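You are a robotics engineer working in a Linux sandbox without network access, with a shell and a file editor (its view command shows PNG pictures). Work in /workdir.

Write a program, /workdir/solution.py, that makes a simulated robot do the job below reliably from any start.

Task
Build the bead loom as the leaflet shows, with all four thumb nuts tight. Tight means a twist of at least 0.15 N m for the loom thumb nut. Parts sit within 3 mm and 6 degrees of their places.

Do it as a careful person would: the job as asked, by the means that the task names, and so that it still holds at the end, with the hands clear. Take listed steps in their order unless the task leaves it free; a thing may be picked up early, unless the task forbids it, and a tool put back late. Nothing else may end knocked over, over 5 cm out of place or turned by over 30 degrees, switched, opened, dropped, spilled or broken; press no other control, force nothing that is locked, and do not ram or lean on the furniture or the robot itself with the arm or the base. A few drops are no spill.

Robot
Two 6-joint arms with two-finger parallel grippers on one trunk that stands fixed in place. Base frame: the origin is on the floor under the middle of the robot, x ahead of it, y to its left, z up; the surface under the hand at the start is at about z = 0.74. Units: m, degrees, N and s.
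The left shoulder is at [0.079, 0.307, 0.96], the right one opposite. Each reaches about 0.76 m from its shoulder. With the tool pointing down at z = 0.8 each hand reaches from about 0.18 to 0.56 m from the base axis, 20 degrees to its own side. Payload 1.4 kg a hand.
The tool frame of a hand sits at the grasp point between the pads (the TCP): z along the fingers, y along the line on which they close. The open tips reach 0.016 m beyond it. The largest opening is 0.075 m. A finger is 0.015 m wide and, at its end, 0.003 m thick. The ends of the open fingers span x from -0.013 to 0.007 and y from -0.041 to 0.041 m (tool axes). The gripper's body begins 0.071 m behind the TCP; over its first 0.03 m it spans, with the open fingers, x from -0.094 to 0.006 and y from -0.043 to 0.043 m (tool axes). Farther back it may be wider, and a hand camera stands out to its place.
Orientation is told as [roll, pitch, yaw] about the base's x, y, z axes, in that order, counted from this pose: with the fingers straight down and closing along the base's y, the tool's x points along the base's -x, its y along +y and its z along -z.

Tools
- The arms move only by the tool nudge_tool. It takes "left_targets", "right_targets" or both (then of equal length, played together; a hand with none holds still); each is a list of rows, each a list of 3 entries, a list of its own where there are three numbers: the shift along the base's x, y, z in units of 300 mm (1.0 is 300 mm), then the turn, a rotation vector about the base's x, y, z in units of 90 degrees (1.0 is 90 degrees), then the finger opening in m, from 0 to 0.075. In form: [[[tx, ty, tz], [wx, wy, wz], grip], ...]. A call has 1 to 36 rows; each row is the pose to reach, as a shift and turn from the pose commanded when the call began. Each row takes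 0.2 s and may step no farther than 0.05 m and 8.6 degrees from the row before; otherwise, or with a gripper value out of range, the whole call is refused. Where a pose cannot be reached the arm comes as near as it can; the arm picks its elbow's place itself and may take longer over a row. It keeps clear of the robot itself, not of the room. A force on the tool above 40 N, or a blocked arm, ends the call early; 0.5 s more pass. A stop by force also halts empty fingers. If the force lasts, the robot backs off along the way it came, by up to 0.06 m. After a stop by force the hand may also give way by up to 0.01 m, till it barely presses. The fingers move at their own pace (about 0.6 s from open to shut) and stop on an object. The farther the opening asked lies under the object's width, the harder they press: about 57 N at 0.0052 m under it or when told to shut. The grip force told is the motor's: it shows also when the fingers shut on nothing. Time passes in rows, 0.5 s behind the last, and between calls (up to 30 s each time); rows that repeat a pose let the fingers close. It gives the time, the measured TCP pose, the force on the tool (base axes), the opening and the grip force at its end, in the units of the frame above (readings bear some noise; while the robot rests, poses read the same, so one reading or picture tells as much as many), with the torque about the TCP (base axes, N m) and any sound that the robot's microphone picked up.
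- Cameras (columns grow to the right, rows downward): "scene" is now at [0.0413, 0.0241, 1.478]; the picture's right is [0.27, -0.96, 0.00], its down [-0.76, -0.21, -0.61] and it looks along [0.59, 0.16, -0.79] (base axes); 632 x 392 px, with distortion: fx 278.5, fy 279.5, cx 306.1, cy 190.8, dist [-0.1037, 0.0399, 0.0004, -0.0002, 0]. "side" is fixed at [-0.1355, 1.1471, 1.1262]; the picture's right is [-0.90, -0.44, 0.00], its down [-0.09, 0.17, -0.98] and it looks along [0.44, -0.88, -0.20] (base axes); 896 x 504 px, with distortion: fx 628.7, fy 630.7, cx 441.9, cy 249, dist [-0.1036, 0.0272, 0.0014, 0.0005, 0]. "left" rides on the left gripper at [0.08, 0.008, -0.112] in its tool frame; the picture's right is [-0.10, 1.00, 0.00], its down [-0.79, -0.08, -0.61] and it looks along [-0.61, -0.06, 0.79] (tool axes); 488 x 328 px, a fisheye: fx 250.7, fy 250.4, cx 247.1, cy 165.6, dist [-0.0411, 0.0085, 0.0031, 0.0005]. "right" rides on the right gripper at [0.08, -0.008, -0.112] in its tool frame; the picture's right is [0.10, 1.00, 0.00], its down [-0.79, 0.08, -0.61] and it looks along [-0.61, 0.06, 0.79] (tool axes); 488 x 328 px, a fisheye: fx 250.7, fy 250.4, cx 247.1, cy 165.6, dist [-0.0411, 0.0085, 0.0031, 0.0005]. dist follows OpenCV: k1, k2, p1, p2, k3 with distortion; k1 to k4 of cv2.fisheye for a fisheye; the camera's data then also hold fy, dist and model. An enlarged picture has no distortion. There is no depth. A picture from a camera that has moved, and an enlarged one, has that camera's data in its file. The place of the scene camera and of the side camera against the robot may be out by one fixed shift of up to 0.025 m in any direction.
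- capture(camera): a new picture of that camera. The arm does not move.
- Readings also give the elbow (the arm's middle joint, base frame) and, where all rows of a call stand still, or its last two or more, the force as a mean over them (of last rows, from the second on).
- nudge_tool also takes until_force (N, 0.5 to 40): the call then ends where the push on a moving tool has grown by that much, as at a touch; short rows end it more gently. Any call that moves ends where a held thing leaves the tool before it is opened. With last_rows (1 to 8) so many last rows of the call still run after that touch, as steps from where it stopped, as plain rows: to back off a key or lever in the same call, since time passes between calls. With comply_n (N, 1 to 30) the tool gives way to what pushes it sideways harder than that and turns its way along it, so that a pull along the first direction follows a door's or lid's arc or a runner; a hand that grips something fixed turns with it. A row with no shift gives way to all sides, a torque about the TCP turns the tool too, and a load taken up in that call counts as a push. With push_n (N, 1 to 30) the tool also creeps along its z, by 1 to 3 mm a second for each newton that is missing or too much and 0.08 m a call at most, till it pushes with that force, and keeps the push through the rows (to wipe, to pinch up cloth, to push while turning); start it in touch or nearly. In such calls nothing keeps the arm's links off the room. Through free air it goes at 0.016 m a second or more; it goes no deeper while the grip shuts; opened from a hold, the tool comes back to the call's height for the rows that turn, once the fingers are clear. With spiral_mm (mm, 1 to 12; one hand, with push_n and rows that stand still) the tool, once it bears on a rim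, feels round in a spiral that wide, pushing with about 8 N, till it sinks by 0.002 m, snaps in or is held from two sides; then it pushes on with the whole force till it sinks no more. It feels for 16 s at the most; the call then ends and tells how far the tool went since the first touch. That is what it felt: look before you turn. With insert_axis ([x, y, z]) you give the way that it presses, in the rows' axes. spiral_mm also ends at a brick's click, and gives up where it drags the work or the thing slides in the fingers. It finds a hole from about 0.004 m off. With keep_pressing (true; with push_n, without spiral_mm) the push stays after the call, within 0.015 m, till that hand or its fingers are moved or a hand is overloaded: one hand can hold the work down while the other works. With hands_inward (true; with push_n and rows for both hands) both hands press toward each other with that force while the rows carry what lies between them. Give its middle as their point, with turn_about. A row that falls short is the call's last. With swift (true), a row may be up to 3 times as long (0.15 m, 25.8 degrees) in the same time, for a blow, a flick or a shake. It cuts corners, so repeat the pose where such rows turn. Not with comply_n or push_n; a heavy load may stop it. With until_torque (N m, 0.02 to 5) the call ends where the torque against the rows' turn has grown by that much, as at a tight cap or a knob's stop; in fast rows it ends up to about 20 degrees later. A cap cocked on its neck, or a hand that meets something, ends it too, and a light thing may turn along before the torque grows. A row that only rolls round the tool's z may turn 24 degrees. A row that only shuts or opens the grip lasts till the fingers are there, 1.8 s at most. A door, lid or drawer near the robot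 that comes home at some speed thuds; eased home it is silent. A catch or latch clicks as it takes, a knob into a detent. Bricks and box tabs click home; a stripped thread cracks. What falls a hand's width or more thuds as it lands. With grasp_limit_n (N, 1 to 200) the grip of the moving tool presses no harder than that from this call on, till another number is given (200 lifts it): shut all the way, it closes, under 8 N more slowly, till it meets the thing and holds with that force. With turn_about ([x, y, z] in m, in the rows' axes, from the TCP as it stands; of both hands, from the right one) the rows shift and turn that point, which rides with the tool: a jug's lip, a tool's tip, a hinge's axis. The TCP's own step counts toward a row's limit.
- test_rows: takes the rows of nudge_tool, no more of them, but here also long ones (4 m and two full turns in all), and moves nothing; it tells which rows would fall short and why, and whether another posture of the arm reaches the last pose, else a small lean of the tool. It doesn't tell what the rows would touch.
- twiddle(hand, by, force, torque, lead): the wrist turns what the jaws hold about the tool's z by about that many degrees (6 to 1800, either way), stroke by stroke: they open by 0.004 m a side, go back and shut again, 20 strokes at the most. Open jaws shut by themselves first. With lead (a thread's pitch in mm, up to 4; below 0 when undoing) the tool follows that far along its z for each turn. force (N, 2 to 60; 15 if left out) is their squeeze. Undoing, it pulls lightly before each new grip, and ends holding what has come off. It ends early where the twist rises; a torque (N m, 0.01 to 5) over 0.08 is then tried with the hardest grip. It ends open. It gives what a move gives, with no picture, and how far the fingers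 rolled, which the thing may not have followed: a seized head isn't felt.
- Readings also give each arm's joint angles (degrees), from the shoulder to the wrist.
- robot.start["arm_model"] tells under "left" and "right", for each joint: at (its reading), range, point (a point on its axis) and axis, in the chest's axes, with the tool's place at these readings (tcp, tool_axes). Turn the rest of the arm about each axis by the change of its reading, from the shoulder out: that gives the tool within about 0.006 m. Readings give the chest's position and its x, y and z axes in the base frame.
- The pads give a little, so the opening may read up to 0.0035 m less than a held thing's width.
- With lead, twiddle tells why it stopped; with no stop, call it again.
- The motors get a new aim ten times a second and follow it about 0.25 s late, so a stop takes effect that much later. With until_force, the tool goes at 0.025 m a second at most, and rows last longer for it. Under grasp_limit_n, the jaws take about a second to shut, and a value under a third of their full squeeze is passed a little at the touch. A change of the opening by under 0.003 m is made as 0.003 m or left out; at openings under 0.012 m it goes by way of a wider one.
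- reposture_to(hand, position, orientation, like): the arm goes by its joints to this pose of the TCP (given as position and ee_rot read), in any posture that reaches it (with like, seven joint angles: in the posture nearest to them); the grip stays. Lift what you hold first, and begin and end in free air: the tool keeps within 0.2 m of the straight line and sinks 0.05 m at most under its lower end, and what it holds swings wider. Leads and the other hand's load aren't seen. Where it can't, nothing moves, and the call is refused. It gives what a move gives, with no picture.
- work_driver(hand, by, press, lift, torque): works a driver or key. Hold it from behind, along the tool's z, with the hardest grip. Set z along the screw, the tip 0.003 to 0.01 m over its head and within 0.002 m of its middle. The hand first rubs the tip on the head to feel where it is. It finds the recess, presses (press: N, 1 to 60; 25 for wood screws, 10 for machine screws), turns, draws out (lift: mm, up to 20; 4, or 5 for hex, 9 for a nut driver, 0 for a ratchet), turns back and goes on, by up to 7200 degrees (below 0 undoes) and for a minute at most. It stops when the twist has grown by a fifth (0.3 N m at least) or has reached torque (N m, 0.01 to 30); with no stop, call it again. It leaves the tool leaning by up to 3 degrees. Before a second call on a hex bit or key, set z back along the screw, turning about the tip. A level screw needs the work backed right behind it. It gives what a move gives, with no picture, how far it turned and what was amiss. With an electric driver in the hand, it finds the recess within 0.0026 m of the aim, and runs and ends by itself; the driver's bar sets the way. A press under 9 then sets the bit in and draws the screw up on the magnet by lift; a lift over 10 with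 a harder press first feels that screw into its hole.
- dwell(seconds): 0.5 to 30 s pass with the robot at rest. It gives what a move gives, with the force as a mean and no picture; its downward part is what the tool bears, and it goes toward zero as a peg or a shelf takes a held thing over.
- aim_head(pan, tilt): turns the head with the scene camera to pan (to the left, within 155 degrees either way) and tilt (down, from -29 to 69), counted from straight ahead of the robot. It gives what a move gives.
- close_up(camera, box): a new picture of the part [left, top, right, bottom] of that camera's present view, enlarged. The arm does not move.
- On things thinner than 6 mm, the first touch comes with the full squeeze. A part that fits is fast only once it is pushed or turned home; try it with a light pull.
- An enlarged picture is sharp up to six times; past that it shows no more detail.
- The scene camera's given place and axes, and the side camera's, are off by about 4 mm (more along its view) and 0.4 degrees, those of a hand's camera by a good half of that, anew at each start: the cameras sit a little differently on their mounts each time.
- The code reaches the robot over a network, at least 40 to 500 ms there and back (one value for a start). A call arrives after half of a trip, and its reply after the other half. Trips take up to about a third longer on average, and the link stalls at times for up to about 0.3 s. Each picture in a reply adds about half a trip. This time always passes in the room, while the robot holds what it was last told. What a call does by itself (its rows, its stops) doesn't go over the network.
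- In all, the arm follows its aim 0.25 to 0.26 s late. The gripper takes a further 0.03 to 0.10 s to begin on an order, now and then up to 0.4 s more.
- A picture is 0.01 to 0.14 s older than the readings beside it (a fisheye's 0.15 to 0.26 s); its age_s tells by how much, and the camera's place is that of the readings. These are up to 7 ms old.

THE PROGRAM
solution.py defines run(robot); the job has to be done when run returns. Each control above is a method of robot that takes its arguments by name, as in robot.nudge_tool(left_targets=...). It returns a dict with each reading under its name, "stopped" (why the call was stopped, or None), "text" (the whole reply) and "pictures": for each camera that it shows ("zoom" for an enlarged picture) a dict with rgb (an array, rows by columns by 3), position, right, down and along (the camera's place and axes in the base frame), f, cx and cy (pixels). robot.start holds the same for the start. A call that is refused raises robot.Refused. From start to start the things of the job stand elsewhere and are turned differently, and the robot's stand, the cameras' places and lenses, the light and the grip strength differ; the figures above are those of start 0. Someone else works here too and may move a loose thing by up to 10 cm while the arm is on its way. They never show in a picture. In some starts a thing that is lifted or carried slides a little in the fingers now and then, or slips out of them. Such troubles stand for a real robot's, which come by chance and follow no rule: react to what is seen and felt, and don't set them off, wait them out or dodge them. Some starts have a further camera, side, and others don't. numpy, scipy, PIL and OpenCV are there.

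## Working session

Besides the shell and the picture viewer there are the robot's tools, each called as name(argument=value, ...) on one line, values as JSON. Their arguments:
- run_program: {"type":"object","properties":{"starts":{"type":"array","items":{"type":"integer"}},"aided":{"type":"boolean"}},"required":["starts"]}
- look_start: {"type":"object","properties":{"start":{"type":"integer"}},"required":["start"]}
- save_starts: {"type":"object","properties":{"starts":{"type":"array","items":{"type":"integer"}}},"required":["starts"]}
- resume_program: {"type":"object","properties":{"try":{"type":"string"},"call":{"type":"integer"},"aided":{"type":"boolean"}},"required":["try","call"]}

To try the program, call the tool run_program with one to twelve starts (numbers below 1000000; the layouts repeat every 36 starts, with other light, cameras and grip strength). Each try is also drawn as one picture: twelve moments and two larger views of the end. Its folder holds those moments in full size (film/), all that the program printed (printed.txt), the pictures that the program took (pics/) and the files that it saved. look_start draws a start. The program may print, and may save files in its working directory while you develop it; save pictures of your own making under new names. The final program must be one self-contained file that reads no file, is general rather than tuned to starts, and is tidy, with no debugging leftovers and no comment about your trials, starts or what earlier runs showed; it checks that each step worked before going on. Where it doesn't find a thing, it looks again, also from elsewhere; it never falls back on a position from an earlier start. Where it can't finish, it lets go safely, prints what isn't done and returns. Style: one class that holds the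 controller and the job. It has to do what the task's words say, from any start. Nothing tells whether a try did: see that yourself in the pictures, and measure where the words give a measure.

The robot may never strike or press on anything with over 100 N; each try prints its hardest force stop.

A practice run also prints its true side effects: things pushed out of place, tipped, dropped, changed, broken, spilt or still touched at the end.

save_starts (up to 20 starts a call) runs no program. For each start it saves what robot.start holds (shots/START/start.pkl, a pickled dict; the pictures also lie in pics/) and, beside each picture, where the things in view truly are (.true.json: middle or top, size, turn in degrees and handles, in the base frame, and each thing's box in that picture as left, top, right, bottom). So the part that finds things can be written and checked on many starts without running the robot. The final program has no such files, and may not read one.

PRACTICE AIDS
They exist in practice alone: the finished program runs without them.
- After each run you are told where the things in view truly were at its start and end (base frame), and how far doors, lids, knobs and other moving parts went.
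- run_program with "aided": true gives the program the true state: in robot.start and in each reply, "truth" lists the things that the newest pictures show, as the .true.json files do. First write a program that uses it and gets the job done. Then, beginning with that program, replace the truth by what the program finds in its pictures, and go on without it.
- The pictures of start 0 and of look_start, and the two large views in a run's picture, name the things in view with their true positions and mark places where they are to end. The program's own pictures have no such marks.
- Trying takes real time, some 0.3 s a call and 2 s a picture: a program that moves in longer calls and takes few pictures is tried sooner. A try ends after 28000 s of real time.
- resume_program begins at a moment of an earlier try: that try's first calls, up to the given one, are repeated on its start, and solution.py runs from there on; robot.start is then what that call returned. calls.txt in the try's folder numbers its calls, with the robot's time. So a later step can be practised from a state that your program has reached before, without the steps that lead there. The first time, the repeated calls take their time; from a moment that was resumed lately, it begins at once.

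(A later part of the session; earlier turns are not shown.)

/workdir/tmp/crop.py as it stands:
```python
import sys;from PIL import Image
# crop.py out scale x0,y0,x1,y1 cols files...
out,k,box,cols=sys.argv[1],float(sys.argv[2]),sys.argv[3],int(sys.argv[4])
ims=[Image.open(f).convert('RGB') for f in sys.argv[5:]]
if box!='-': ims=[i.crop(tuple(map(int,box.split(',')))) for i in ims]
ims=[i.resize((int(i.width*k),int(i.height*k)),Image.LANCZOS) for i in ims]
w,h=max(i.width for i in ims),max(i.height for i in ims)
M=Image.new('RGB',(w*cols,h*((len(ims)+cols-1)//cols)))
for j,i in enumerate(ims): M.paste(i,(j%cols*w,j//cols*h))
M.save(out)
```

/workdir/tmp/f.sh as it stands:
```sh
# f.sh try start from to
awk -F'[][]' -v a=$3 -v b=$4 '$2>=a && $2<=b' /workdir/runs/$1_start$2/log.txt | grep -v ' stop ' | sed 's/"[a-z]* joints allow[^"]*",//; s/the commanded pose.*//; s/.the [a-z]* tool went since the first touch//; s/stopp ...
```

run_program(starts=[20,21,22,23,24,25,39,41,45,47,50,51])

```text
start 20: the program ran to its end; ended at 1619 s after 860 calls; force stops 0; side effects: none; picture: runs/032_start20/film.png
truly, at the start (base frame, m): loom base middle [0.513, -0.049, 0.788], turned -88.0 degrees; side rail middle [0.463, 0.194, 0.772], turned 0.0 degrees; warp roller middle [0.616, 0.238, 0.763], turned 94.0 degrees; spring comb middle [0.334, 0.358, 0.77], turned -177.0 degrees; side rail middle [0.463, -0.23, 0.772], turned 0.0 degrees; warp roller middle [0.576, -0.32, 0.764], turned -7.0 degrees; spring comb middle [0.377, -0.288, 0.77], turned -90.0 degrees; bearing block middle [0.612, 0.333, 0.756], turned 64.0 degrees; bearing block middle [0.472, 0.339, 0.756], turned -45.0 degrees; bearing block middle [0.477, -0.304, 0.756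], turned 44.0 degrees; bearing block middle [0.526, -0.364, 0.756], turned -90.0 degrees; thread spool middle [0.358, -0.173, 0.766], turned -90.0 degrees; seed bead dish middle [0.334, 0.1, 0.76], turned 74.0 degrees; loom thumb nut middle [0.283, 0.215, 0.747], turned -49.0 degrees; loom thumb nut middle [0.381, 0.319, 0.757], turned 99.0 degrees; loom thumb nut middle [0.353, -0.358, 0.757], turned 0.0 degrees
truly, at the end (base frame, m): loom base middle [0.473, -0.007, 0.788], turned -93.0 degrees; side rail middle [0.461, -0.006, 0.788], turned -93.0 degrees; warp roller middle [0.508, 0.104, 0.789], turned 87.0 degrees; spring comb middle [0.505, 0.044, 0.798], turned 87.0 degrees; side rail middle [0.545, -0.01, 0.788], turned 87.0 degrees; warp roller middle [0.497, -0.12, 0.789], turned -92.0 degrees; spring comb middle [0.501, -0.06, 0.798], turned -93.0 degrees; bearing block middle [0.466, 0.106, 0.808], turned -93.0 degrees; bearing block middle [0.55, 0.102, 0.808], turned 87.0 degrees; bearing block middle [0.456, -0.118, 0.808], turned 87.0 degrees; bearing block middle [0.54, -0.122, 0.808], turned 87.0 degrees; thread spool middle [0.415, 0.036, 0.782], turned 28.0 degrees; seed bead dish middle [0.412, -0.04, 0.776], turned -152.0 degrees; loom thumb nut middle [0.466, 0.088, 0.821], turned 161.0 degrees; loom thumb nut middle [0.549, 0.084, 0.821], turned 26.0 degrees; loom thumb nut middle [0.456, -0.1, 0.821], turned 4.0 degrees
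Setback: the hand camera does not show what is expected
Setback: the hand camera does not show what is expected
Setback: the block does not lie as it was seen
Setback: the block does not lie as it was seen
Setback: the dish does not lie as it was seen
The loom is built and its four nuts are tight.

start 21: the program ran to its end; ended at 1613 s after 783 calls; force stops 0; side effects: none; picture: runs/032_start21/film.png
truly, at the start (base frame, m): loom base middle [0.513, -0.018, 0.788], turned -90.0 degrees; side rail middle [0.463, 0.194, 0.772], turned 0.0 degrees; warp roller middle [0.554, 0.404, 0.754], turned -80.0 degrees; spring comb middle [0.409, 0.33, 0.77], turned -73.0 degrees; side rail middle [0.463, -0.23, 0.772], turned 0.0 degrees; warp roller middle [0.528, -0.288, 0.764], turned -90.0 degrees; spring comb middle [0.377, -0.288, 0.77], turned -90.0 degrees; bearing block middle [0.496, 0.282, 0.756], turned 113.0 degrees; bearing block middle [0.432, 0.411, 0.746], turned -32.0 degrees; bearing block middle [0.47, -0.364, 0.756], turned -90.0 degrees; bearing block middle [0.581, -0.357, 0.756], turned 149.0 degrees; thread spool middle [0.358, -0.173, 0.766], turned -90.0 degrees; seed bead dish middle [0.284, 0.204, 0.75], turned 97.0 degrees; loom thumb nut middle [0.372, 0.408, 0.747], turned -169.0 degrees; loom thumb nut middle [0.298, 0.361, 0.747], turned -143.0 degrees; loom thumb nut middle [0.353, -0.358, 0.757], turned 0.0 degrees
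truly, at the end (base frame, m): loom base middle [0.448, 0.012, 0.788], turned -90.0 degrees; side rail middle [0.52, 0.012, 0.788], turned -90.0 degrees; warp roller middle [0.479, 0.124, 0.789], turned -90.0 degrees; spring comb middle [0.477, 0.064, 0.798], turned -90.0 degrees; side rail middle [0.436, 0.011, 0.788], turned 90.0 degrees; warp roller middle [0.479, -0.1, 0.789], turned -90.0 degrees; spring comb middle [0.478, -0.04, 0.798], turned -90.0 degrees; bearing block middle [0.52, 0.124, 0.808], turned 90.0 degrees; bearing block middle [0.436, 0.124, 0.808], turned -90.0 degrees; bearing block middle [0.519, -0.1, 0.808], turned 90.0 degrees; bearing block middle [0.436, -0.101, 0.808], turned -90.0 degrees; thread spool middle [0.387, 0.052, 0.782], turned 105.0 degrees; seed bead dish middle [0.388, -0.025, 0.776], turned -38.0 degrees; loom thumb nut middle [0.52, 0.106, 0.821], turned -54.0 degrees; loom thumb nut middle [0.436, 0.106, 0.821], turned -49.0 degrees; loom thumb nut middle [0.436, -0.082, 0.821], turned -8.0 degrees
The loom is built and its four nuts are tight.

start 22: the program ran to its end; ended at 1513 s after 864 calls; force stops 0; side effects: none; picture: runs/032_start22/film.png
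truly, at the start (base frame, m): loom base middle [0.513, 0.032, 0.788], turned -90.0 degrees; side rail middle [0.481, 0.212, 0.772], turned 2.0 degrees; warp roller middle [0.528, 0.302, 0.764], turned -90.0 degrees; spring comb middle [0.288, 0.334, 0.76], turned -16.0 degrees; side rail middle [0.463, -0.18, 0.772], turned 0.0 degrees; warp roller middle [0.528, -0.238, 0.764], turned -90.0 degrees; spring comb middle [0.377, -0.238, 0.77], turned -90.0 degrees; bearing block middle [0.595, 0.433, 0.752], turned -158.0 degrees; bearing block middle [0.469, 0.38, 0.756], turned -174.0 degrees; bearing block middle [0.47, -0.314, 0.756], turned -90.0 degrees; bearing block middle [0.595, -0.293, 0.756], turned -22.0 degrees; thread spool middle [0.358, -0.123, 0.766], turned -90.0 degrees; seed bead dish middle [0.282, 0.163, 0.75], turned 151.0 degrees; loom thumb nut middle [0.406, 0.449, 0.747], turned -108.0 degrees; loom thumb nut middle [0.374, 0.362, 0.757], turned 174.0 degrees; loom thumb nut middle [0.353, -0.308, 0.757], turned 0.0 degrees
truly, at the end (base frame, m): loom base middle [0.436, 0.01, 0.788], turned -90.0 degrees; side rail middle [0.508, 0.01, 0.788], turned -90.0 degrees; warp roller middle [0.466, 0.122, 0.789], turned -90.0 degrees; spring comb middle [0.466, 0.062, 0.798], turned -90.0 degrees; side rail middle [0.425, 0.009, 0.788], turned 90.0 degrees; warp roller middle [0.467, -0.102, 0.789], turned -90.0 degrees; spring comb middle [0.466, -0.042, 0.798], turned -90.0 degrees; bearing block middle [0.425, 0.121, 0.808], turned 91.0 degrees; bearing block middle [0.509, 0.122, 0.808], turned 89.0 degrees; bearing block middle [0.508, -0.103, 0.808], turned -90.0 degrees; bearing block middle [0.425, -0.103, 0.808], turned 91.0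 degrees; thread spool middle [0.377, 0.05, 0.782], turned 59.0 degrees; seed bead dish middle [0.377, -0.027, 0.776], turned -21.0 degrees; loom thumb nut middle [0.424, 0.104, 0.821], turned -15.0 degrees; loom thumb nut middle [0.508, 0.104, 0.821], turned -51.0 degrees; loom thumb nut middle [0.508, -0.084, 0.821], turned -3.0 degrees
Setback: the roller does not lie as it was seen
The loom is built and its four nuts are tight.

start 23: the program ran to its end; ended at 1703 s after 874 calls; force stops 0; side effects: none; picture: runs/032_start23/film.png
truly, at the start (base frame, m): loom base middle [0.613, 0.032, 0.788], turned -90.0 degrees; side rail middle [0.563, 0.244, 0.772], turned 0.0 degrees; warp roller middle [0.628, 0.302, 0.764], turned -90.0 degrees; spring comb middle [0.383, 0.359, 0.746], turned -173.0 degrees; side rail middle [0.563, -0.18, 0.772], turned 0.0 degrees; warp roller middle [0.707, -0.263, 0.763], turned 92.0 degrees; spring comb middle [0.477, -0.238, 0.77], turned -90.0 degrees; bearing block middle [0.576, 0.352, 0.756], turned -25.0 degrees; bearing block middle [0.695, 0.354, 0.756], turned -153.0 degrees; bearing block middle [0.57, -0.314, 0.756], turned -90.0 degrees; bearing block middle [0.645, -0.311, 0.756], turned 10.0 degrees; thread spool middle [0.458, -0.123, 0.766], turned -90.0 degrees; seed bead dish middle [0.506, 0.445, 0.75], turned 76.0 degrees; loom thumb nut middle [0.478, 0.391, 0.757], turned 27.0 degrees; loom thumb nut middle [0.394, 0.193, 0.747], turned -145.0 degrees; loom thumb nut middle [0.453, -0.308, 0.757], turned 0.0 degrees
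truly, at the end (base frame, m): loom base middle [0.432, 0.002, 0.786], turned -90.0 degrees; side rail middle [0.419, 0.002, 0.787], turned -90.0 degrees; warp roller middle [0.463, 0.114, 0.788], turned -90.0 degrees; spring comb middle [0.461, 0.054, 0.797], turned 90.0 degrees; side rail middle [0.504, 0.002, 0.789], turned 90.0 degrees; warp roller middle [0.46, -0.11, 0.788], turned 91.0 degrees; spring comb middle [0.461, -0.05, 0.797], turned -90.0 degrees; bearing block middle [0.503, 0.114, 0.808], turned -91.0 degrees; bearing block middle [0.419, 0.114, 0.806], turned 89.0 degrees; bearing block middle [0.504, -0.11, 0.808], turned 89.0 degrees; bearing block middle [0.419, -0.11, 0.806], turned 90.0 degrees; thread spool middle [0.371, 0.043, 0.779], turned 60.0 degrees; seed bead dish middle [0.372, -0.033, 0.773], turned -163.0 degrees; loom thumb nut middle [0.503, 0.097, 0.821], turned 168.0 degrees; loom thumb nut middle [0.419, 0.096, 0.819], turned -154.0 degrees; loom thumb nut middle [0.419, -0.092, 0.819], turned 7.0 degrees
Setback: the hand camera does not show what is expected
The loom is built and its four nuts are tight.

start 24: the program ran to its end; ended at 1477 s after 890 calls; force stops 0; side effects: none; picture: runs/032_start24/film.png
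truly, at the start (base frame, m): loom base middle [0.613, -0.018, 0.788], turned -90.0 degrees; side rail middle [0.563, 0.194, 0.772], turned 0.0 degrees; warp roller middle [0.723, 0.322, 0.761], turned 149.0 degrees; spring comb middle [0.488, 0.397, 0.76], turned -72.0 degrees; side rail middle [0.563, -0.23, 0.772], turned 0.0 degrees; warp roller middle [0.711, -0.305, 0.763], turned -98.0 degrees; spring comb middle [0.477, -0.288, 0.77], turned -90.0 degrees; bearing block middle [0.57, 0.388, 0.752], turned 73.0 degrees; bearing block middle [0.587, 0.291, 0.756], turned -140.0 degrees; bearing block middle [0.556, -0.378, 0.756], turned 78.0 degrees; bearing block middle [0.652, -0.362, 0.756], turned -6.0 degrees; thread spool middle [0.458, -0.173, 0.766], turned -90.0 degrees; seed bead dish middle [0.431, 0.147, 0.76], turned -178.0 degrees; loom thumb nut middle [0.388, 0.319, 0.747], turned -104.0 degrees; loom thumb nut middle [0.415, 0.271, 0.757], turned 160.0 degrees; loom thumb nut middle [0.453, -0.358, 0.757], turned 0.0 degrees
truly, at the end (base frame, m): loom base middle [0.44, 0.034, 0.787], turned -92.0 degrees; side rail middle [0.512, 0.031, 0.789], turned -92.0 degrees; warp roller middle [0.474, 0.145, 0.788], turned -92.0 degrees; spring comb middle [0.471, 0.084, 0.797], turned -92.0 degrees; side rail middle [0.428, 0.034, 0.787], turned 88.0 degrees; warp roller middle [0.465, -0.079, 0.788], turned -92.0 degrees; spring comb middle [0.468, -0.019, 0.797], turned -92.0 degrees; bearing block middle [0.516, 0.144, 0.808], turned -94.0 degrees; bearing block middle [0.432, 0.146, 0.806], turned 87.0 degrees; bearing block middle [0.507, -0.08, 0.808], turned 87.0 degrees; bearing block middle [0.423, -0.078, 0.806], turned 88.0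 degrees; thread spool middle [0.382, 0.076, 0.779], turned -167.0 degrees; seed bead dish middle [0.379, 0.0, 0.773], turned -75.0 degrees; loom thumb nut middle [0.43, 0.128, 0.819], turned -97.0 degrees; loom thumb nut middle [0.514, 0.125, 0.821], turned -45.0 degrees; loom thumb nut middle [0.424, -0.06, 0.819], turned 4.0 degrees
The loom is built and its four nuts are tight.

start 25: the program ran to its end; ended at 1743 s after 1034 calls; force stops 0; side effects: none; picture: runs/032_start25/film.png
truly, at the start (base frame, m): loom base middle [0.671, -0.049, 0.787], turned 91.0 degrees; side rail middle [0.563, 0.194, 0.772], turned 0.0 degrees; warp roller middle [0.653, 0.287, 0.764], turned 1.0 degrees; spring comb middle [0.385, 0.312, 0.76], turned 3.0 degrees; side rail middle [0.563, -0.23, 0.772], turned 0.0 degrees; warp roller middle [0.729, -0.33, 0.761], turned -76.0 degrees; spring comb middle [0.477, -0.288, 0.77], turned -90.0 degrees; bearing block middle [0.666, 0.411, 0.746], turned 164.0 degrees; bearing block middle [0.703, 0.339, 0.756], turned 97.0 degrees; bearing block middle [0.578, -0.283, 0.756], turned 179.0 degrees; bearing block middle [0.626, -0.364, 0.756], turned -90.0 degrees; thread spool middle [0.539, -0.15, 0.766], turned 161.0 degrees; seed bead dish middle [0.436, 0.088, 0.76], turned -128.0 degrees; loom thumb nut middle [0.428, 0.408, 0.747], turned 139.0 degrees; loom thumb nut middle [0.393, 0.188, 0.747], turned -86.0 degrees; loom thumb nut middle [0.453, -0.358, 0.757], turned 0.0 degrees
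truly, at the end (base frame, m): loom base middle [0.485, 0.005, 0.788], turned 89.0 degrees; side rail middle [0.497, 0.005, 0.788], turned -90.0 degrees; warp roller middle [0.455, 0.118, 0.789], turned 89.0 degrees; spring comb middle [0.455, 0.058, 0.798], turned 89.0 degrees; side rail middle [0.413, 0.006, 0.788], turned 90.0 degrees; warp roller middle [0.456, -0.106, 0.789], turned -90.0 degrees; spring comb middle [0.455, -0.046, 0.798], turned -90.0 degrees; bearing block middle [0.414, 0.118, 0.808], turned 90.0 degrees; bearing block middle [0.498, 0.117, 0.808], turned 90.0 degrees; bearing block middle [0.496, -0.107, 0.808], turned -90.0 degrees; bearing block middle [0.412, -0.106, 0.808], turned -90.0 degrees; thread spool middle [0.545, -0.035, 0.782], turned -109.0 degrees; seed bead dish middle [0.545, 0.041, 0.776], turned -111.0 degrees; loom thumb nut middle [0.498, 0.099, 0.821], turned 71.0 degrees; loom thumb nut middle [0.414, 0.1, 0.821], turned -87.0 degrees; loom thumb nut middle [0.496, -0.089, 0.821], turned 175.0 degrees
Setback: the roller does not lie as it was seen
Setback: the block does not go into its place
The loom is built and its four nuts are tight.

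start 39: the program ran to its end; ended at 1722 s after 988 calls; force stops 0; side effects: none; picture: runs/032_start39/film.png
truly, at the start (base frame, m): loom base middle [0.58, 0.021, 0.788], turned 100.0 degrees; side rail middle [0.513, 0.244, 0.772], turned 0.0 degrees; warp roller middle [0.66, 0.42, 0.763], turned -20.0 degrees; spring comb middle [0.441, 0.33, 0.77], turned -38.0 degrees; side rail middle [0.513, -0.18, 0.772], turned 0.0 degrees; warp roller middle [0.672, -0.226, 0.762], turned 89.0 degrees; spring comb middle [0.427, -0.238, 0.77], turned -90.0 degrees; bearing block middle [0.662, 0.293, 0.756], turned 53.0 degrees; bearing block middle [0.524, 0.351, 0.756], turned 18.0 degrees; bearing block middle [0.52, -0.314, 0.756], turned -90.0 degrees; bearing block middle [0.62, -0.315, 0.756], turned -128.0 degrees; thread spool middle [0.408, -0.123, 0.766], turned -90.0 degrees; seed bead dish middle [0.369, 0.19, 0.76], turned 31.0 degrees; loom thumb nut middle [0.409, 0.435, 0.75], turned -4.0 degrees; loom thumb nut middle [0.341, 0.42, 0.747], turned -93.0 degrees; loom thumb nut middle [0.403, -0.308, 0.757], turned 0.0 degrees
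truly, at the end (base frame, m): loom base middle [0.469, 0.006, 0.788], turned 91.0 degrees; side rail middle [0.397, 0.005, 0.788], turned -89.0 degrees; warp roller middle [0.439, 0.118, 0.789], turned -89.0 degrees; spring comb middle [0.438, 0.058, 0.798], turned -89.0 degrees; side rail middle [0.481, 0.006, 0.788], turned 91.0 degrees; warp roller middle [0.442, -0.106, 0.789], turned 91.0 degrees; spring comb middle [0.439, -0.046, 0.798], turned -89.0 degrees; bearing block middle [0.396, 0.117, 0.808], turned 91.0 degrees; bearing block middle [0.479, 0.119, 0.808], turned -90.0 degrees; bearing block middle [0.482, -0.106, 0.808], turned -90.0 degrees; bearing block middle [0.398, -0.107, 0.808], turned -91.0 degrees; thread spool middle [0.529, -0.033, 0.782], turned 75.0 degrees; seed bead dish middle [0.528, 0.042, 0.776], turned 46.0 degrees; loom thumb nut middle [0.396, 0.099, 0.821], turned 157.0 degrees; loom thumb nut middle [0.48, 0.1, 0.821], turned -24.0 degrees; loom thumb nut middle [0.482, -0.088, 0.821], turned 142.0 degrees
Setback: the dish does not go into its place
Setback: the dish does not lie as it was seen
Setback: the dish does not lie as it was seen
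The loom is built and its four nuts are tight.

start 41: the program ran to its end; ended at 1731 s after 979 calls; force stops 0; side effects: none; picture: runs/032_start41/film.png
truly, at the start (base frame, m): loom base middle [0.661, 0.074, 0.787], turned 92.0 degrees; side rail middle [0.563, 0.294, 0.772], turned 0.0 degrees; warp roller middle [0.717, 0.424, 0.763], turned -90.0 degrees; spring comb middle [0.477, 0.352, 0.77], turned -90.0 degrees; side rail middle [0.563, -0.13, 0.772], turned 0.0 degrees; warp roller middle [0.689, -0.176, 0.763], turned -83.0 degrees; spring comb middle [0.477, -0.188, 0.77], turned -90.0 degrees; bearing block middle [0.652, 0.506, 0.746], turned -173.0 degrees; bearing block middle [0.572, 0.514, 0.746], turned -31.0 degrees; bearing block middle [0.566, -0.255, 0.756], turned -145.0 degrees; bearing block middle [0.701, -0.248, 0.756], turned 72.0 degrees; thread spool middle [0.461, -0.026, 0.766], turned 122.0 degrees; seed bead dish middle [0.461, 0.202, 0.76], turned -90.0 degrees; loom thumb nut middle [0.481, 0.504, 0.747], turned 58.0 degrees; loom thumb nut middle [0.381, 0.306, 0.747], turned -94.0 degrees; loom thumb nut middle [0.453, -0.258, 0.757], turned 0.0 degrees
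truly, at the end (base frame, m): loom base middle [0.473, -0.01, 0.787], turned 89.0 degrees; side rail middle [0.401, -0.009, 0.786], turned -91.0 degrees; warp roller middle [0.443, 0.103, 0.787], turned -91.0 degrees; spring comb middle [0.443, 0.043, 0.797], turned -91.0 degrees; side rail middle [0.485, -0.01, 0.788], turned 89.0 degrees; warp roller middle [0.443, -0.121, 0.787], turned -91.0 degrees; spring comb middle [0.441, -0.061, 0.797], turned -91.0 degrees; bearing block middle [0.399, -0.121, 0.806], turned 90.0 degrees; bearing block middle [0.486, 0.102, 0.807], turned -91.0 degrees; bearing block middle [0.483, -0.121, 0.807], turned -91.0 degrees; bearing block middle [0.403, 0.104, 0.806], turned 89.0 degrees; thread spool middle [0.532, -0.051, 0.782], turned 15.0 degrees; seed bead dish middle [0.533, 0.025, 0.776], turned -107.0 degrees; loom thumb nut middle [0.402, 0.086, 0.819], turned -145.0 degrees; loom thumb nut middle [0.486, 0.084, 0.82], turned -30.0 degrees; loom thumb nut middle [0.483, -0.104, 0.82], turned 132.0 degrees
Setback: the rail met something on its way down
The loom is built and its four nuts are tight.

start 45: the program ran to its end; ended at 2122 s after 1035 calls; force stops 0; side effects: none; picture: runs/032_start45/film.png
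truly, at the start (base frame, m): loom base middle [0.563, 0.032, 0.788], turned -90.0 degrees; side rail middle [0.513, 0.244, 0.772], turned 0.0 degrees; warp roller middle [0.578, 0.302, 0.764], turned -90.0 degrees; spring comb middle [0.336, 0.269, 0.76], turned 166.0 degrees; side rail middle [0.513, -0.18, 0.772], turned 0.0 degrees; warp roller middle [0.641, -0.237, 0.763], turned 96.0 degrees; spring comb middle [0.427, -0.238, 0.77], turned -90.0 degrees; bearing block middle [0.516, 0.458, 0.746], turned -42.0 degrees; bearing block middle [0.599, 0.433, 0.75], turned 1.0 degrees; bearing block middle [0.557, -0.304, 0.756], turned 95.0 degrees; bearing block middle [0.61, -0.327, 0.756], turned -67.0 degrees; thread spool middle [0.408, -0.123, 0.766], turned -90.0 degrees; seed bead dish middle [0.357, 0.162, 0.758], turned -27.0 degrees; loom thumb nut middle [0.418, 0.19, 0.757], turned 169.0 degrees; loom thumb nut middle [0.451, 0.433, 0.747], turned 97.0 degrees; loom thumb nut middle [0.403, -0.308, 0.757], turned 0.0 degrees
truly, at the end (base frame, m): loom base middle [0.441, 0.014, 0.788], turned -91.0 degrees; side rail middle [0.513, 0.013, 0.788], turned -91.0 degrees; warp roller middle [0.474, 0.125, 0.789], turned -91.0 degrees; spring comb middle [0.471, 0.065, 0.798], turned -91.0 degrees; side rail middle [0.429, 0.014, 0.788], turned 89.0 degrees; warp roller middle [0.47, -0.099, 0.789], turned 89.0 degrees; spring comb middle [0.469, -0.038, 0.798], turned -91.0 degrees; bearing block middle [0.515, 0.125, 0.808], turned -92.0 degrees; bearing block middle [0.431, 0.126, 0.808], turned -91.0 degrees; bearing block middle [0.511, -0.099, 0.808], turned 89.0 degrees; bearing block middle [0.427, -0.098, 0.808], turned -90.0 degrees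; thread spool middle [0.381, 0.055, 0.782], turned 73.0 degrees; seed bead dish middle [0.38, -0.022, 0.776], turned -39.0 degrees; loom thumb nut middle [0.514, 0.107, 0.821], turned 9.0 degrees; loom thumb nut middle [0.43, 0.108, 0.821], turned 37.0 degrees; loom thumb nut middle [0.427, -0.08, 0.821], turned -24.0 degrees
Setback: the rail does not go into its place
Setback: the roller does not lie in the fingers as expected
The loom is built and its four nuts are tight.

start 47: the program ran to its end; ended at 1749 s after 921 calls; force stops 0; side effects: none; picture: runs/032_start47/film.png
truly, at the start (base frame, m): loom base middle [0.613, -0.068, 0.788], turned -90.0 degrees; side rail middle [0.59, 0.363, 0.762], turned 171.0 degrees; warp roller middle [0.565, 0.28, 0.764], turned 67.0 degrees; spring comb middle [0.42, 0.204, 0.77], turned -138.0 degrees; side rail middle [0.563, -0.28, 0.772], turned 0.0 degrees; warp roller middle [0.711, -0.335, 0.763], turned -80.0 degrees; spring comb middle [0.477, -0.338, 0.77], turned -90.0 degrees; bearing block middle [0.577, 0.109, 0.756], turned -10.0 degrees; bearing block middle [0.59, 0.151, 0.756], turned 174.0 degrees; bearing block middle [0.57, -0.414, 0.756], turned -90.0 degrees; bearing block middle [0.626, -0.414, 0.756], turned -90.0 degrees; thread spool middle [0.467, -0.184, 0.766], turned -104.0 degrees; seed bead dish middle [0.381, 0.095, 0.75], turned -156.0 degrees; loom thumb nut middle [0.405, 0.333, 0.747], turned -43.0 degrees; loom thumb nut middle [0.468, 0.124, 0.757], turned 167.0 degrees; loom thumb nut middle [0.453, -0.408, 0.757], turned 0.0 degrees
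truly, at the end (base frame, m): loom base middle [0.441, -0.018, 0.787], turned -90.0 degrees; side rail middle [0.429, -0.018, 0.787], turned 90.0 degrees; warp roller middle [0.471, 0.094, 0.788], turned 90.0 degrees; spring comb middle [0.471, 0.034, 0.797], turned -90.0 degrees; side rail middle [0.513, -0.018, 0.789], turned 90.0 degrees; warp roller middle [0.472, -0.13, 0.788], turned -89.0 degrees; spring comb middle [0.47, -0.07, 0.797], turned -90.0 degrees; bearing block middle [0.512, 0.095, 0.808], turned -90.0 degrees; bearing block middle [0.429, 0.094, 0.806], turned 90.0 degrees; bearing block middle [0.513, -0.13, 0.808], turned 90.0 degrees; bearing block middle [0.428, -0.13, 0.806], turned -91.0 degrees; thread spool middle [0.381, 0.022, 0.779], turned 75.0 degrees; seed bead dish middle [0.382, -0.054, 0.773], turned 25.0 degrees; loom thumb nut middle [0.428, 0.076, 0.819], turned -13.0 degrees; loom thumb nut middle [0.512, 0.076, 0.821], turned 173.0 degrees; loom thumb nut middle [0.513, -0.112, 0.821], turned -175.0 degrees
The loom is built and its four nuts are tight.

start 50: the program ran to its end; ended at 4130 s after 2066 calls; force stops 0; side effects: none; picture: runs/032_start50/film.png
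truly, at the start (base frame, m): loom base middle [0.613, -0.018, 0.788], turned -90.0 degrees; side rail middle [0.563, 0.194, 0.772], turned 0.0 degrees; warp roller middle [0.671, 0.321, 0.763], turned 0.0 degrees; spring comb middle [0.477, 0.252, 0.77], turned -90.0 degrees; side rail middle [0.563, -0.23, 0.772], turned 0.0 degrees; warp roller middle [0.628, -0.288, 0.764], turned -90.0 degrees; spring comb middle [0.477, -0.288, 0.77], turned -90.0 degrees; bearing block middle [0.599, 0.257, 0.756], turned 68.0 degrees; bearing block middle [0.603, 0.407, 0.746], turned -7.0 degrees; bearing block middle [0.57, -0.364, 0.756], turned -90.0 degrees; bearing block middle [0.664, -0.377, 0.756], turned -44.0 degrees; thread spool middle [0.458, -0.173, 0.766], turned -90.0 degrees; seed bead dish middle [0.425, 0.368, 0.76], turned -157.0 degrees; loom thumb nut middle [0.386, 0.13, 0.747], turned 107.0 degrees; loom thumb nut middle [0.484, 0.331, 0.757], turned 165.0 degrees; loom thumb nut middle [0.453, -0.358, 0.757], turned 0.0 degrees
truly, at the end (base frame, m): loom base middle [0.433, 0.012, 0.787], turned -91.0 degrees; side rail middle [0.504, 0.012, 0.789], turned -91.0 degrees; warp roller middle [0.462, 0.124, 0.788], turned 88.0 degrees; spring comb middle [0.462, 0.064, 0.797], turned -90.0 degrees; side rail middle [0.421, 0.012, 0.787], turned 89.0 degrees; warp roller middle [0.46, -0.1, 0.788], turned -90.0 degrees; spring comb middle [0.461, -0.04, 0.797], turned -90.0 degrees; bearing block middle [0.505, 0.124, 0.808], turned -90.0 degrees; bearing block middle [0.419, -0.1, 0.806], turned -92.0 degrees; bearing block middle [0.503, -0.1, 0.808], turned 89.0 degrees; bearing block middle [0.422, 0.124, 0.806], turned 90.0 degrees;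 thread spool middle [0.442, -0.464, 0.756], turned -90.0 degrees; seed bead dish middle [0.425, 0.368, 0.76], turned -157.0 degrees; loom thumb nut middle [0.505, 0.105, 0.821], turned 150.0 degrees; loom thumb nut middle [0.421, 0.106, 0.819], turned 95.0 degrees; loom thumb nut middle [0.503, -0.083, 0.821], turned 172.0 degrees
Setback: the nut left the fingers
Setback: the nut does not lie as it was seen
Setback: a nut is not tight yet
Setback: a nut is not tight yet
Setback: a nut is not tight yet
Setback: a nut is not tight yet
Setback: a nut is not tight yet
Setback: a nut is not tight yet
Setback: a nut is not tight yet
Setback: a nut is not tight yet
Setback: a nut is not tight yet
Setback: a nut is not tight yet
Setback: a nut is not tight yet
Setback: a nut is not tight yet
Setback: a nut is not tight yet
Setback: a nut is not tight yet
Not done: nuts, dish, spool.

start 51: the program ran to its end; ended at 1564 s after 831 calls; force stops 0; side effects: none; picture: runs/032_start51/film.png
truly, at the start (base frame, m): loom base middle [0.613, -0.018, 0.788], turned -90.0 degrees; side rail middle [0.617, 0.209, 0.772], turned -180.0 degrees; warp roller middle [0.727, 0.261, 0.762], turned -48.0 degrees; spring comb middle [0.413, 0.397, 0.766], turned 3.0 degrees; side rail middle [0.563, -0.23, 0.772], turned 0.0 degrees; warp roller middle [0.628, -0.288, 0.764], turned -90.0 degrees; spring comb middle [0.477, -0.288, 0.77], turned -90.0 degrees; bearing block middle [0.567, 0.366, 0.756], turned 163.0 degrees; bearing block middle [0.581, 0.304, 0.756], turned 125.0 degrees; bearing block middle [0.57, -0.364, 0.756], turned -90.0 degrees; bearing block middle [0.672, -0.351, 0.756], turned 60.0 degrees; thread spool middle [0.458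, -0.173, 0.766], turned -90.0 degrees; seed bead dish middle [0.472, 0.381, 0.757], turned 74.0 degrees; loom thumb nut middle [0.423, 0.234, 0.757], turned -58.0 degrees; loom thumb nut middle [0.425, 0.297, 0.757], turned 140.0 degrees; loom thumb nut middle [0.453, -0.358, 0.757], turned 0.0 degrees
truly, at the end (base frame, m): loom base middle [0.441, 0.006, 0.787], turned -91.0 degrees; side rail middle [0.513, 0.005, 0.789], turned 89.0 degrees; warp roller middle [0.472, 0.118, 0.788], turned -92.0 degrees; spring comb middle [0.471, 0.058, 0.797], turned -91.0 degrees; side rail middle [0.429, 0.007, 0.787], turned 89.0 degrees; warp roller middle [0.468, -0.106, 0.788], turned -91.0 degrees; spring comb middle [0.469, -0.046, 0.797], turned -91.0 degrees; bearing block middle [0.514, 0.118, 0.808], turned 89.0 degrees; bearing block middle [0.43, 0.119, 0.806], turned 89.0 degrees; bearing block middle [0.511, -0.106, 0.808], turned -92.0 degrees; bearing block middle [0.427, -0.105, 0.806], turned 89.0 degrees; thread spool middle [0.382, 0.048, 0.779], turned 134.0 degrees; seed bead dish middle [0.38, -0.028, 0.773], turned -31.0 degrees; loom thumb nut middle [0.514, 0.099, 0.821], turned 126.0 degrees; loom thumb nut middle [0.43, 0.101, 0.819], turned 89.0 degrees; loom thumb nut middle [0.511, -0.089, 0.821], turned 71.0 degrees
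The loom is built and its four nuts are tight.
```

```bash
cd /workdir; python3 tmp/lg.py 032 | cut -c1-1700
```

```text
== 20 t=1616: rai0R <74 world s0.58 2 1 5 -0 -1 0> rai1L rol1R rol0Lx com1R com0L blo0L <224 near s0.65 0 2 -0 8 -4 1> blo1R blo2Lx blo~L(c7) <307 world s0.16 0 -3 -2 0 1 -1> !!307 the hand camera does not show what is expected!! blo~L(c8) <316 world s0.15 -1 1 3 0 1 -1> !!316 the hand camera does not show what is expected!! blo~L(c9) <325 world s0.28 -2 -6 7 1 2 0> <325 near s0.17 0 -0 -0 -0 0 0> !!325 the block does not lie as it was seen!! blo~L(c10) <334 world s0.39 -6 -1 13 -0 2 -0> !!334 the block does not lie as it was seen!! {341 gone [(block)] new [block[ 462 -292  750]m1.00]} blo3R nut1R[-1] T1#16 nut0L[-1] T0#17 nut3R[+1] T3#14 nut2L[-1] T2#13 dis0L <797 near s0.27 -0 -0 0 0 0 0> !!797 the dish does not lie as it was seen!! {804 gone [(dish)] new [dish[331  50 750. ]m0.86]} dis0R[-4][-4] <822 held s0.57 -1 -0 2 -0 1 -0> spo0R
== 21 t=1609: rai0L rai1R <91 near s0.6 -5 -1 -1 -1 4 0>xx rol1R rol0L com0L com1R blo0L blo1R blo2L blo3R <309 world s0.6 3 -4 -2 -0 -1 0> nut1R[+0]xx T1#15 nut0L[-1] T0#13 nut3R[+1] T3#13 nut2L <637 near s0.48 0 0 0 -0 -2 0>[-5][-1] T2#13 dis0L[-2] spo0R
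== 22 t=1511: spo~R rai0L rai1Rxx rol0L rol1R <166 near s0.09 0 0 -0 0 -0 0> !!166 the roller does not lie as it was seen!! {173 gone [(roller)] new [roller[ 468 -194  764]m0.96]} rol1Rx com0L com1R blo0L blo1R blo3R <318 held s0.5 -2 -0 -0 0 1 0> <320 held s0.52 -2 -0 -0 0 1 0> <324 held s0.45 -2 -0 -0 0 1 0> blo2L nut0L[-1] T0#14 nut1R[-1]xxxx T1#15 nut3R[-1] T3#13 nut~L(c10) {694 gone [(nut)] new [nut[434 368 760]m0.82]} nut~L(c5) nut2L[-1] T2#13 dis0L[-0] spo0R
== 23 t=1700: spo~R rai0R <90 world s0.63 1 4 1 0 -1 0> rai1L rol0L rol1R <158 world s0.55 6 -1 -2 -0 -0 -0> <167 held s0.26 -3 -0 -0 0 0 0> <167 world s0.2 -3 -1 18 -3 -0 0> !!167 the hand camera does not show what is expected!! {179 gone [(roller)] new [roller[ 709 -256  766]m0.94]} rol1R(c4) <181 world s0.53 5 -2 -3 -0 -0 -0> <190 held s0.42 -5 -0 3 -0 -0 -0> <190 world s0.54 -20 -7 -18 -1 3 0> <192 world s0.53 19 8 18 1 -2 -0> com1R com~L(c11) com~L(c4) com0L blo1R blo0L blo3Rxx blo2L nut1R[-0] T1#13 nut0L[-1]xxxxxx T0#13 nut3R[-1]x T3#13 nut2L[-1] T2#13 dis0L[-1] spo0R
== 24 t=1476: dis~L spo~R rai0Lxxxx rai1R rol1R(c4) <174 world s0.48 5 -1 -2 -0 -1 0> rol~L(c9) {228 gone [(roller)] new [roller[505 279 764]m0.89]} rol0L com0L <253 near s0.4 -0 1 0 2 0 0>! com1R blo0L <311 near s0.53 0 -0 -0 -4 1 1>x blo1R blo2L blo3R <399 held s0.53 -2 -0 -0 0 1 0> <401 held s0.51 -2 0 -0 0 1 0> nut0L[-2] T0#14 nut1R[-1] T1#17 nut2L[-2] T2#14 nut3R[-2] <743 held s0.45 -2 -0 -1 0 1 -0> T3#13 dis0L[-2] spo0R <858 world s0.47 0 3 -4 -0 -0 -1> <864 held s0.48 -0 0 -2 -0 -0 -0> <864 world s0.48 -7 32 1 -0 -0 -3>xx
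== 25 t=1741: dis~L spo~R {105 gone [(rail), (rail), (roller), (roller), (dish), (comb), (block), (block), (block), (nut), (nut)] new [rail[ 543.  -232  750]m1.00, rail[540.  192 750]m0.99, roller[ 712 -330  761]m0.92, roller[630.  285 765. ]m0.90, dish[448 303 750]m0.85, comb[ 457 -291  750]m0.91, block[ 558 -285.   750]m0.91, block[ 607 -365  750]m0.90, block[679 337 750. ]m0.88, nut[ 434 -361  750. ]m0.93, nut[ 494 -360  750. ]m0.92]} rai1L <113 world s0.59 1 -4 3 -0 -0 -0> rai0Rx rol1L rol0R(c5) <194 near s0.26 -2 0 -0 -1 3 1> !!194 the roller does not lie as it was seen!! {201 gone [(roller)] new [roller[ 765 -324  754]m0.92]} rol~R(c10) rol0R com1L com0R blo2R blo3L <331 world s0.55 0 5 1 0 1 0> <339 held s0.48 -4 -0 -1 0 0 0>xxxx <360 held s0.46 -1 0 0 0 -3 -0>xxxx <378 held s0.5 0 0 -0 -0 -5 -0>xxxx <396 held s0.53 1 0 0 -0 -3 -0>xxxx !!411 the block does not go into its place!! {424 gone [(block)] new [block[656 402 740. ]m0.91]} blo3L <435 held s0.42 -2 -0 -0 0 -0 -0> <437 held s0.43 -2 -0 -0 0 -1 -0>xx <448 held s0.48 -2 -0 0 0 -0 -0> blo0R blo1L <493 held s0.51 -2 0 -0 0 0 0> <495 held s0.53 -2 0 -0 0 0 0>xxxx <513 held s0.52 -2 0 0 0 0 0>xxxx <530 held s0.5 -2 0 -0 0 -0 0>xxx <546 held s0.53 -2 0 -0 -0 -1 -0> nut3L <564 held s0.5 -3 -0 -1 0 0 0>[-0] <569 held s0.49 -3 0 -1 0 0 -0> <573 held s0.43 -3 -0 -1 0 0 0> T3#14 nut2R[-1] T2#14 nut0R[-1]xxxx T0#14 nut1L[-1]xx T1#13 dis0L[+0] spo0R
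== 39 t=1721: spo~R {55 gone [(comb)] new [comb[440 315 750. ]m0.66]} {76 gone [(comb)] new [comb[440 315 750. ]m0.66]} rai1R <78 near s0.6 0 -2 -0 -3 0 -0> {99 gone [(comb)] new [comb[440 315 750. ]m0.67]} rai0L {123 gone [(comb)] new [comb[440 315 750. ]m0.66]} rol1L <125 world s0.47 5 2 -2 -0 0 -0> {147 gone [(comb)] new [comb[440 315 750. ]m0.67]} rol0R {171 gone [(comb)] new [comb[440 315 750. ]m0.67]} com0R {198 gone [(comb)] new [comb[440 315 750. ]m0.67]} com1L blo3L blo2R blo0Rxxxxxxxxxxxxxxx blo1L nut2R[+0] T2#13 nut3L[-0] T3#15 nut0R[+2] T0#13 nut~L(c5) <673 world s0.42 6 -3 17 1 1 -0> nut1L[-0] T1#14 dis0L[-0] <811 held s0.39 -2 -0 -0 0 0 0>!x! <829 held s0.39 -2 -0 -0 0 0 0>! <838 held s0.38 -2 -0 -0 0 0 0>! <845 held s0.39 -2 -0 -0 -0 0 0>!xxx!xx <877 held s0.45 -2 -0 -0 0 0 0>xx <891 held s0.37 -2 -0 0 0 1 -0>!x !!896 the dish does not go into its place!! dis0L !!910 the dish does not lie as it was seen!! dis~L(c10) !!919 the dish does not lie as it was seen!! dis0L <935 held s0.48 -2 -0 0 -0 -0 0>[-1] spo0Rx <979 held s0.29 -0 0 -0 -0 0 0>
== 41 t=1729: spo~R dis~L <69 held s0.5 -3 -0 -1 0 -1 0> rai~R !!97 the rail met something on its way down!! {113 gone [(rail)] new [rail[ 588 -103  750]m0.99]} rai~R {136 gone [(rail)] new [rail[ 588 -317  739]m1.05]} rai1R rai0L rol0R(c4) rol~L(c5) rol1L com0R com1L blo2Rx blo3L blo0Lx blo1R(c5)xxxx nut2R[+1] T2#14 nut3L[-1] T3#14 nut0R[+1] T0#13 nut~L(c10) {796 gone [(nut)] new [nut[449 294 760]m0.86]} nut~L(c5) nut1L[-0]x T1#14 dis0L[-1] spo0R
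== 45 t=2117: nut~L spo~R dis~L <79 near s0.56 1 1 -1 2 -3 1> <88 held s0.48 1 0 -0 0 -3 0> rai0L <128 world s0.58 0 -4 2 -0 0 -0> <130 world s0.58 4 -0 5 -0 -1 0> rai1R <154 held s0.31 1 0 0 0 -3 -0> <156 held s0.3 1 0 -0 0 -2 -0>xxxxxxxxxxxxxxxx !!228 the rail does not go into its place!! rai1R rol0L rol1R <302 held s0.18 1 -0 -0 -0 0 -0> !!302 the roller does not lie in the fingers as expected!! {317 gone [(roller)] new [roller[ 630 -256  765]m0.96]} rol1Rx com0L com1R blo0L <400 world s0.59 1 5 -1 1 0 -0> blo1R <433 held s0.5 -2 0 0 0 2 -0> <435 held s0.46 -2 0 0 0 2 -0> <440 held s0.47 -2 0 0 0 2 -0>! <447 held s0.46 -2 0 0 0 2 -0>! <454 held s0.47 -2 0 0 0 2 -0>! <461 held s0.47 -2 0 0 0 2 -0>! <464 held s0.46 -2 0 0 0 2 -0> <469 held s0.47 -2 0 0 0 2 -0>! blo3R blo~L(c6) <521 held s0.42 -3 -0 -1 0 1 0> blo2L nut0L[+1] T0#14 nut1R[-1]x T1#17 nut3R[-1] T3#14 nut2L <877 world s0.55 -3 4 -4 1 1 -1> <877 near s0.67 0 -0 -0 -2 -0 -0>[-2] T2#14 dis0L <979 world s0.57 -2 3 -4 -0 -0 0>[-1] spo0Rx
== 47 t=1746: nut~L spo~R dis~L blo~L rai0R rai1Lxxxxxx rol0L rol1R(c4) <258 world s0.52 4 -2 -3 -0 -1 -0> com1R com0L blo0Lx blo1R blo2L blo3Rxxxx <453 held s0.47 -2 0 -0 -0 1 -0> nut1R[+0] T1#13 nut0L[-2] T0#15 nut3R[+0] T3#13 nut2L[+1] T2#13 dis0L[-2] <874 held s0.54 -3 -0 -0 -0 0 0> <879 held s0.47 -3 -0 0 -0 -0 0> spo0Rx
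== 50 t=4129: spo~R <50 world s0.47 -5 -1 -1 -0 -0 0> {61 gone [(spool)] new [spool[ 455 -477  740]m0.90]} nut~L rai0L rai1R rol1Rx rol0L com0L com1R blo1R blo0L <285 held s0.55 -2 -0 -1 0 -1 0> <287 held s0.55 -2 -0 -1 -0 -1 0> <292 held s0.53 -2 0 -1 -0 -1 0> blo3L <309 held s0.48 -2 0 0 -0 1 -0> <311 held s0.46 -2 0 0 -0 1 0> <316 held s0.45 -2 0 -0 -0 1 -0> blo2R <334 world s0.45 -1 2 4 1 0 -0> <336 held s0.27 -0 -0 0 0 -1 0> nut0L[-2] T0#13 nut1R[-1] T1#15 nut3R <561 stop  {} stopped in row 10 (right hand): the held thing left the tool> !!561 the nut left the fingers!! {568 new [nut[ 504 -267  764. ]m0.86]} nut2L[-0]! T2#13 nut~R(c10) !!671 the nut does not lie as it was seen!! nut3R[-2]x T3#20 !!798 a nut is not tight yet!! T3 <808 held s0.5 0 -0 -4 0 0 0>#20 !!895 a nut is not tight yet!! T3 <905 held s0.52 0 0 -4 -0 0 0>#20 !!992 a nut is not tight yet!! T3 <1002 held s0.53 0 -0 -3 0 0 0>#20 !!1089 a nut is not tight yet!! T3 <1099 held s0.53 0 -0 -4 0 0 0>#20 !!1186 a nut is not tight yet!! T3 <1196 held s0.5 0 0 -3 0 0 0>#20 !!1283 a nut is not tight yet!! T3 <1293 held s0.5 0 -0 -3 0 0 0>#20 !!1380 a nut is not tight yet!! T3 <1390 held s0.49 0 0 -3 -0 0 -0>#20 !!1477 a nut is not tight yet!! T3 <1487 held s0.49 0 0 -3 -0 0 -0>#20 !!1574 a nut is not tight yet!! T3 <1584 held s0.47 0 0 -3 -0 0 0>#20 !!1671 a nut is not tight yet!! T3 <1681 held s0.48 0 0 -3 -0 0 -0>#20 !!1768 a nut is not tight yet!! T3 <1778 held s0.48 0 0 -3 -0 0 -0>#20 !!1865 a nut is not tight yet!! T3 <1875 held s0.51 0 -0 -4 0 0 0>#20 !!1962 a nut is not tight yet!! T3 <1972 held s0.49 0 0 -3 0 0 -0>#20 !!2059 a nut is not tight yet!!
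== 51 t=1562: spo~R rai0L {112 gone [(roller)] new [roller[728 259 761]m0.90]} rai1R rol1Rx rol0L(c5) <178 held s0.43 0 -0 0 -0 -3 -0>x com0L <201 near s0.41 1 -1 -0 -3 -0 -2> com1R blo0L blo1R <285 held s0.4 -1 0 0 -0 2 0> <287 held s0.41 -1 0 0 -0 2 0> <293 held s0.45 -1 0 -0 -0 2 0> blo2L blo3R(c3) nut0L[-2] T0#13 nut1R[+0] T1#18 nut2L[+1]x T2#14 nut3R[+2] T3#14 dis0L[+0] spo0R
```

```bash
cd /workdir && bash tmp/f.sh 032 50 660 725 150 | grep -v settle | head -40; cat tmp/raw.py | head -30; python3 tmp/raw.py tmp/o.png 1 - 3 032_start50:671 032_start50:671+ 032_start50:680 032_start50:686 032_start50:798 032_start50:808+
```

```text
[662] world s0.46 n240 [-1.8 -0.5 0.2 0. 0.3 -0.1]
[669] SURVEY t 1148 16 base [456.9 0.6 747.2] [1.5 0. -89.2] gone [] new []
[669] CARRY nut [504.4 -267.2 764. ] -> [476. -306.9 760.8] right cost 10.1 tilt 40 grasp [-8.8 0. -5.8] q [-14. 61. 78. 51. 40. -73.] [-14. 36. 118. 
[671] held s0.47 n55 [0.1 0. 0.7 0. 0. -0. ]
[671] world s0.54 n300 [-2.5 1.4 -1.1 -0. 0.9 0.4]
[671] near s0.69 n48 [0. 0.1 -0.2 0.1 -0. 0. ]
[671] SETBACK RuntimeError('the nut does not lie as it was seen')
[678] SURVEY t 1164 16 base [456.9 0.6 747.2] [1.4 0. -89.1] gone [] new []
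[678] CARRY nut [504.6 -267.9 749.8] -> 3 right cost 0.0 tilt 0 grasp [-1.5 0. 20. ] q [11. 51. 81. 48. 1. 63.] [28. 48. 71. 59. 1. -28.]
[680] world s0.56 n188 [-0.9 -1.6 -2.5 0.1 0.1 -0.1]
[680] near s0.53 n54 [0. 0. -0.1 -0. 0. 0. ]
[682] feel 0.9 [0.2 -0.6 0.9 0.1 -0. -0.2] [1.1, 0.2, 0.1]
[683] shut [0.0197]
[686] held s0.39 n65 [-0.9 -0.1 -0.2 0. 0.7 0. ]
[686] world s0.51 n217 [-1.3 -0.2 0.4 0. -0.2 0.1]
[688] gauge 1 in -3.6 [1.1 4.2] [-0.7, -0.7, 2.8]
[691] held s0.41 n64 [-1.2 -0.1 -0. 0. 0.9 0. ]
[691] world s0.52 n209 [0.2 -0.5 0.5 0.1 0.1 -0.1]
[693] dip 0 ON -1.9 [0.5 -0.3] [-1.5, -0.8, 1.6]
[697] dip 1 in -3.9 [-1.9 1. ] [-0.5, 0.0, 0.7]
[698] feel 0.6 [-0.5 -0.1 0.6 -0. -0. 0. ] [0.0, -0.5, 0.5]
[699] held s0.42 n64 [-1.2 -0.2 -0.1 0. 1.1 0. ]
[699] world s0.50 n186 [-0.4 0.5 -0.1 -0.1 -0. 0. ]
[708] SURVEY t 1200 16 base [456.9 0.7 747.2] [1.4 -0. -89.1] gone [] new []
[708] TIGHTEN 3
[711] world s0.48 n240 [-0.9 -1. 0.2 -0. 0. 0. ]
[713] world s0.49 n188 [-0.9 1.5 -0.2 0.3 -0.2 0.2]
[715] world s0.49 n214 [-0. -0.6 1. -0.6 0.1 -0.1]
[716] feel 0.1 [0.8 0.5 0.2 0.4 -0.1 0.1] [0.2, -0.6, 0.2]
[717] shut [0.0192]
[718] stroke 0.15 12 / 13 [0.04, -0.01, 0.01] [0.5, 0.6, -1.4]
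[721] shut [0.0189]
[722] stroke 0.15 12 / 13 [-0.03, 0.01, 0.02] [1.8, 1.8, -0.1]
[725] shut [0.0192]

"""raw.py out scale box|- cols run:call ... : raw hand pictures ('+' after call = annotated)"""
import sys,glob,subprocess
fs=[]
for a in sys.argv[5:]:
    run,c=a.split(':')
    if c.endswith('+'): fs.append(f'runs/{run}/v{int(c[:-1]):04d}.jpg');continue
    calls=[int(l.split()[0]) for l in open(f'runs/{run}/calls.txt') if 'close_up' in l]
    fs.append(sorted(glob.glob(f'runs/{run}/pics/*_zoom.png'),key=lambda f:int(f.split('/')[-1].split('_')[0]))[calls.index(int(c))])
subprocess.run(['python3','tmp/crop.py',*sys.argv[1:5],*fs])
```

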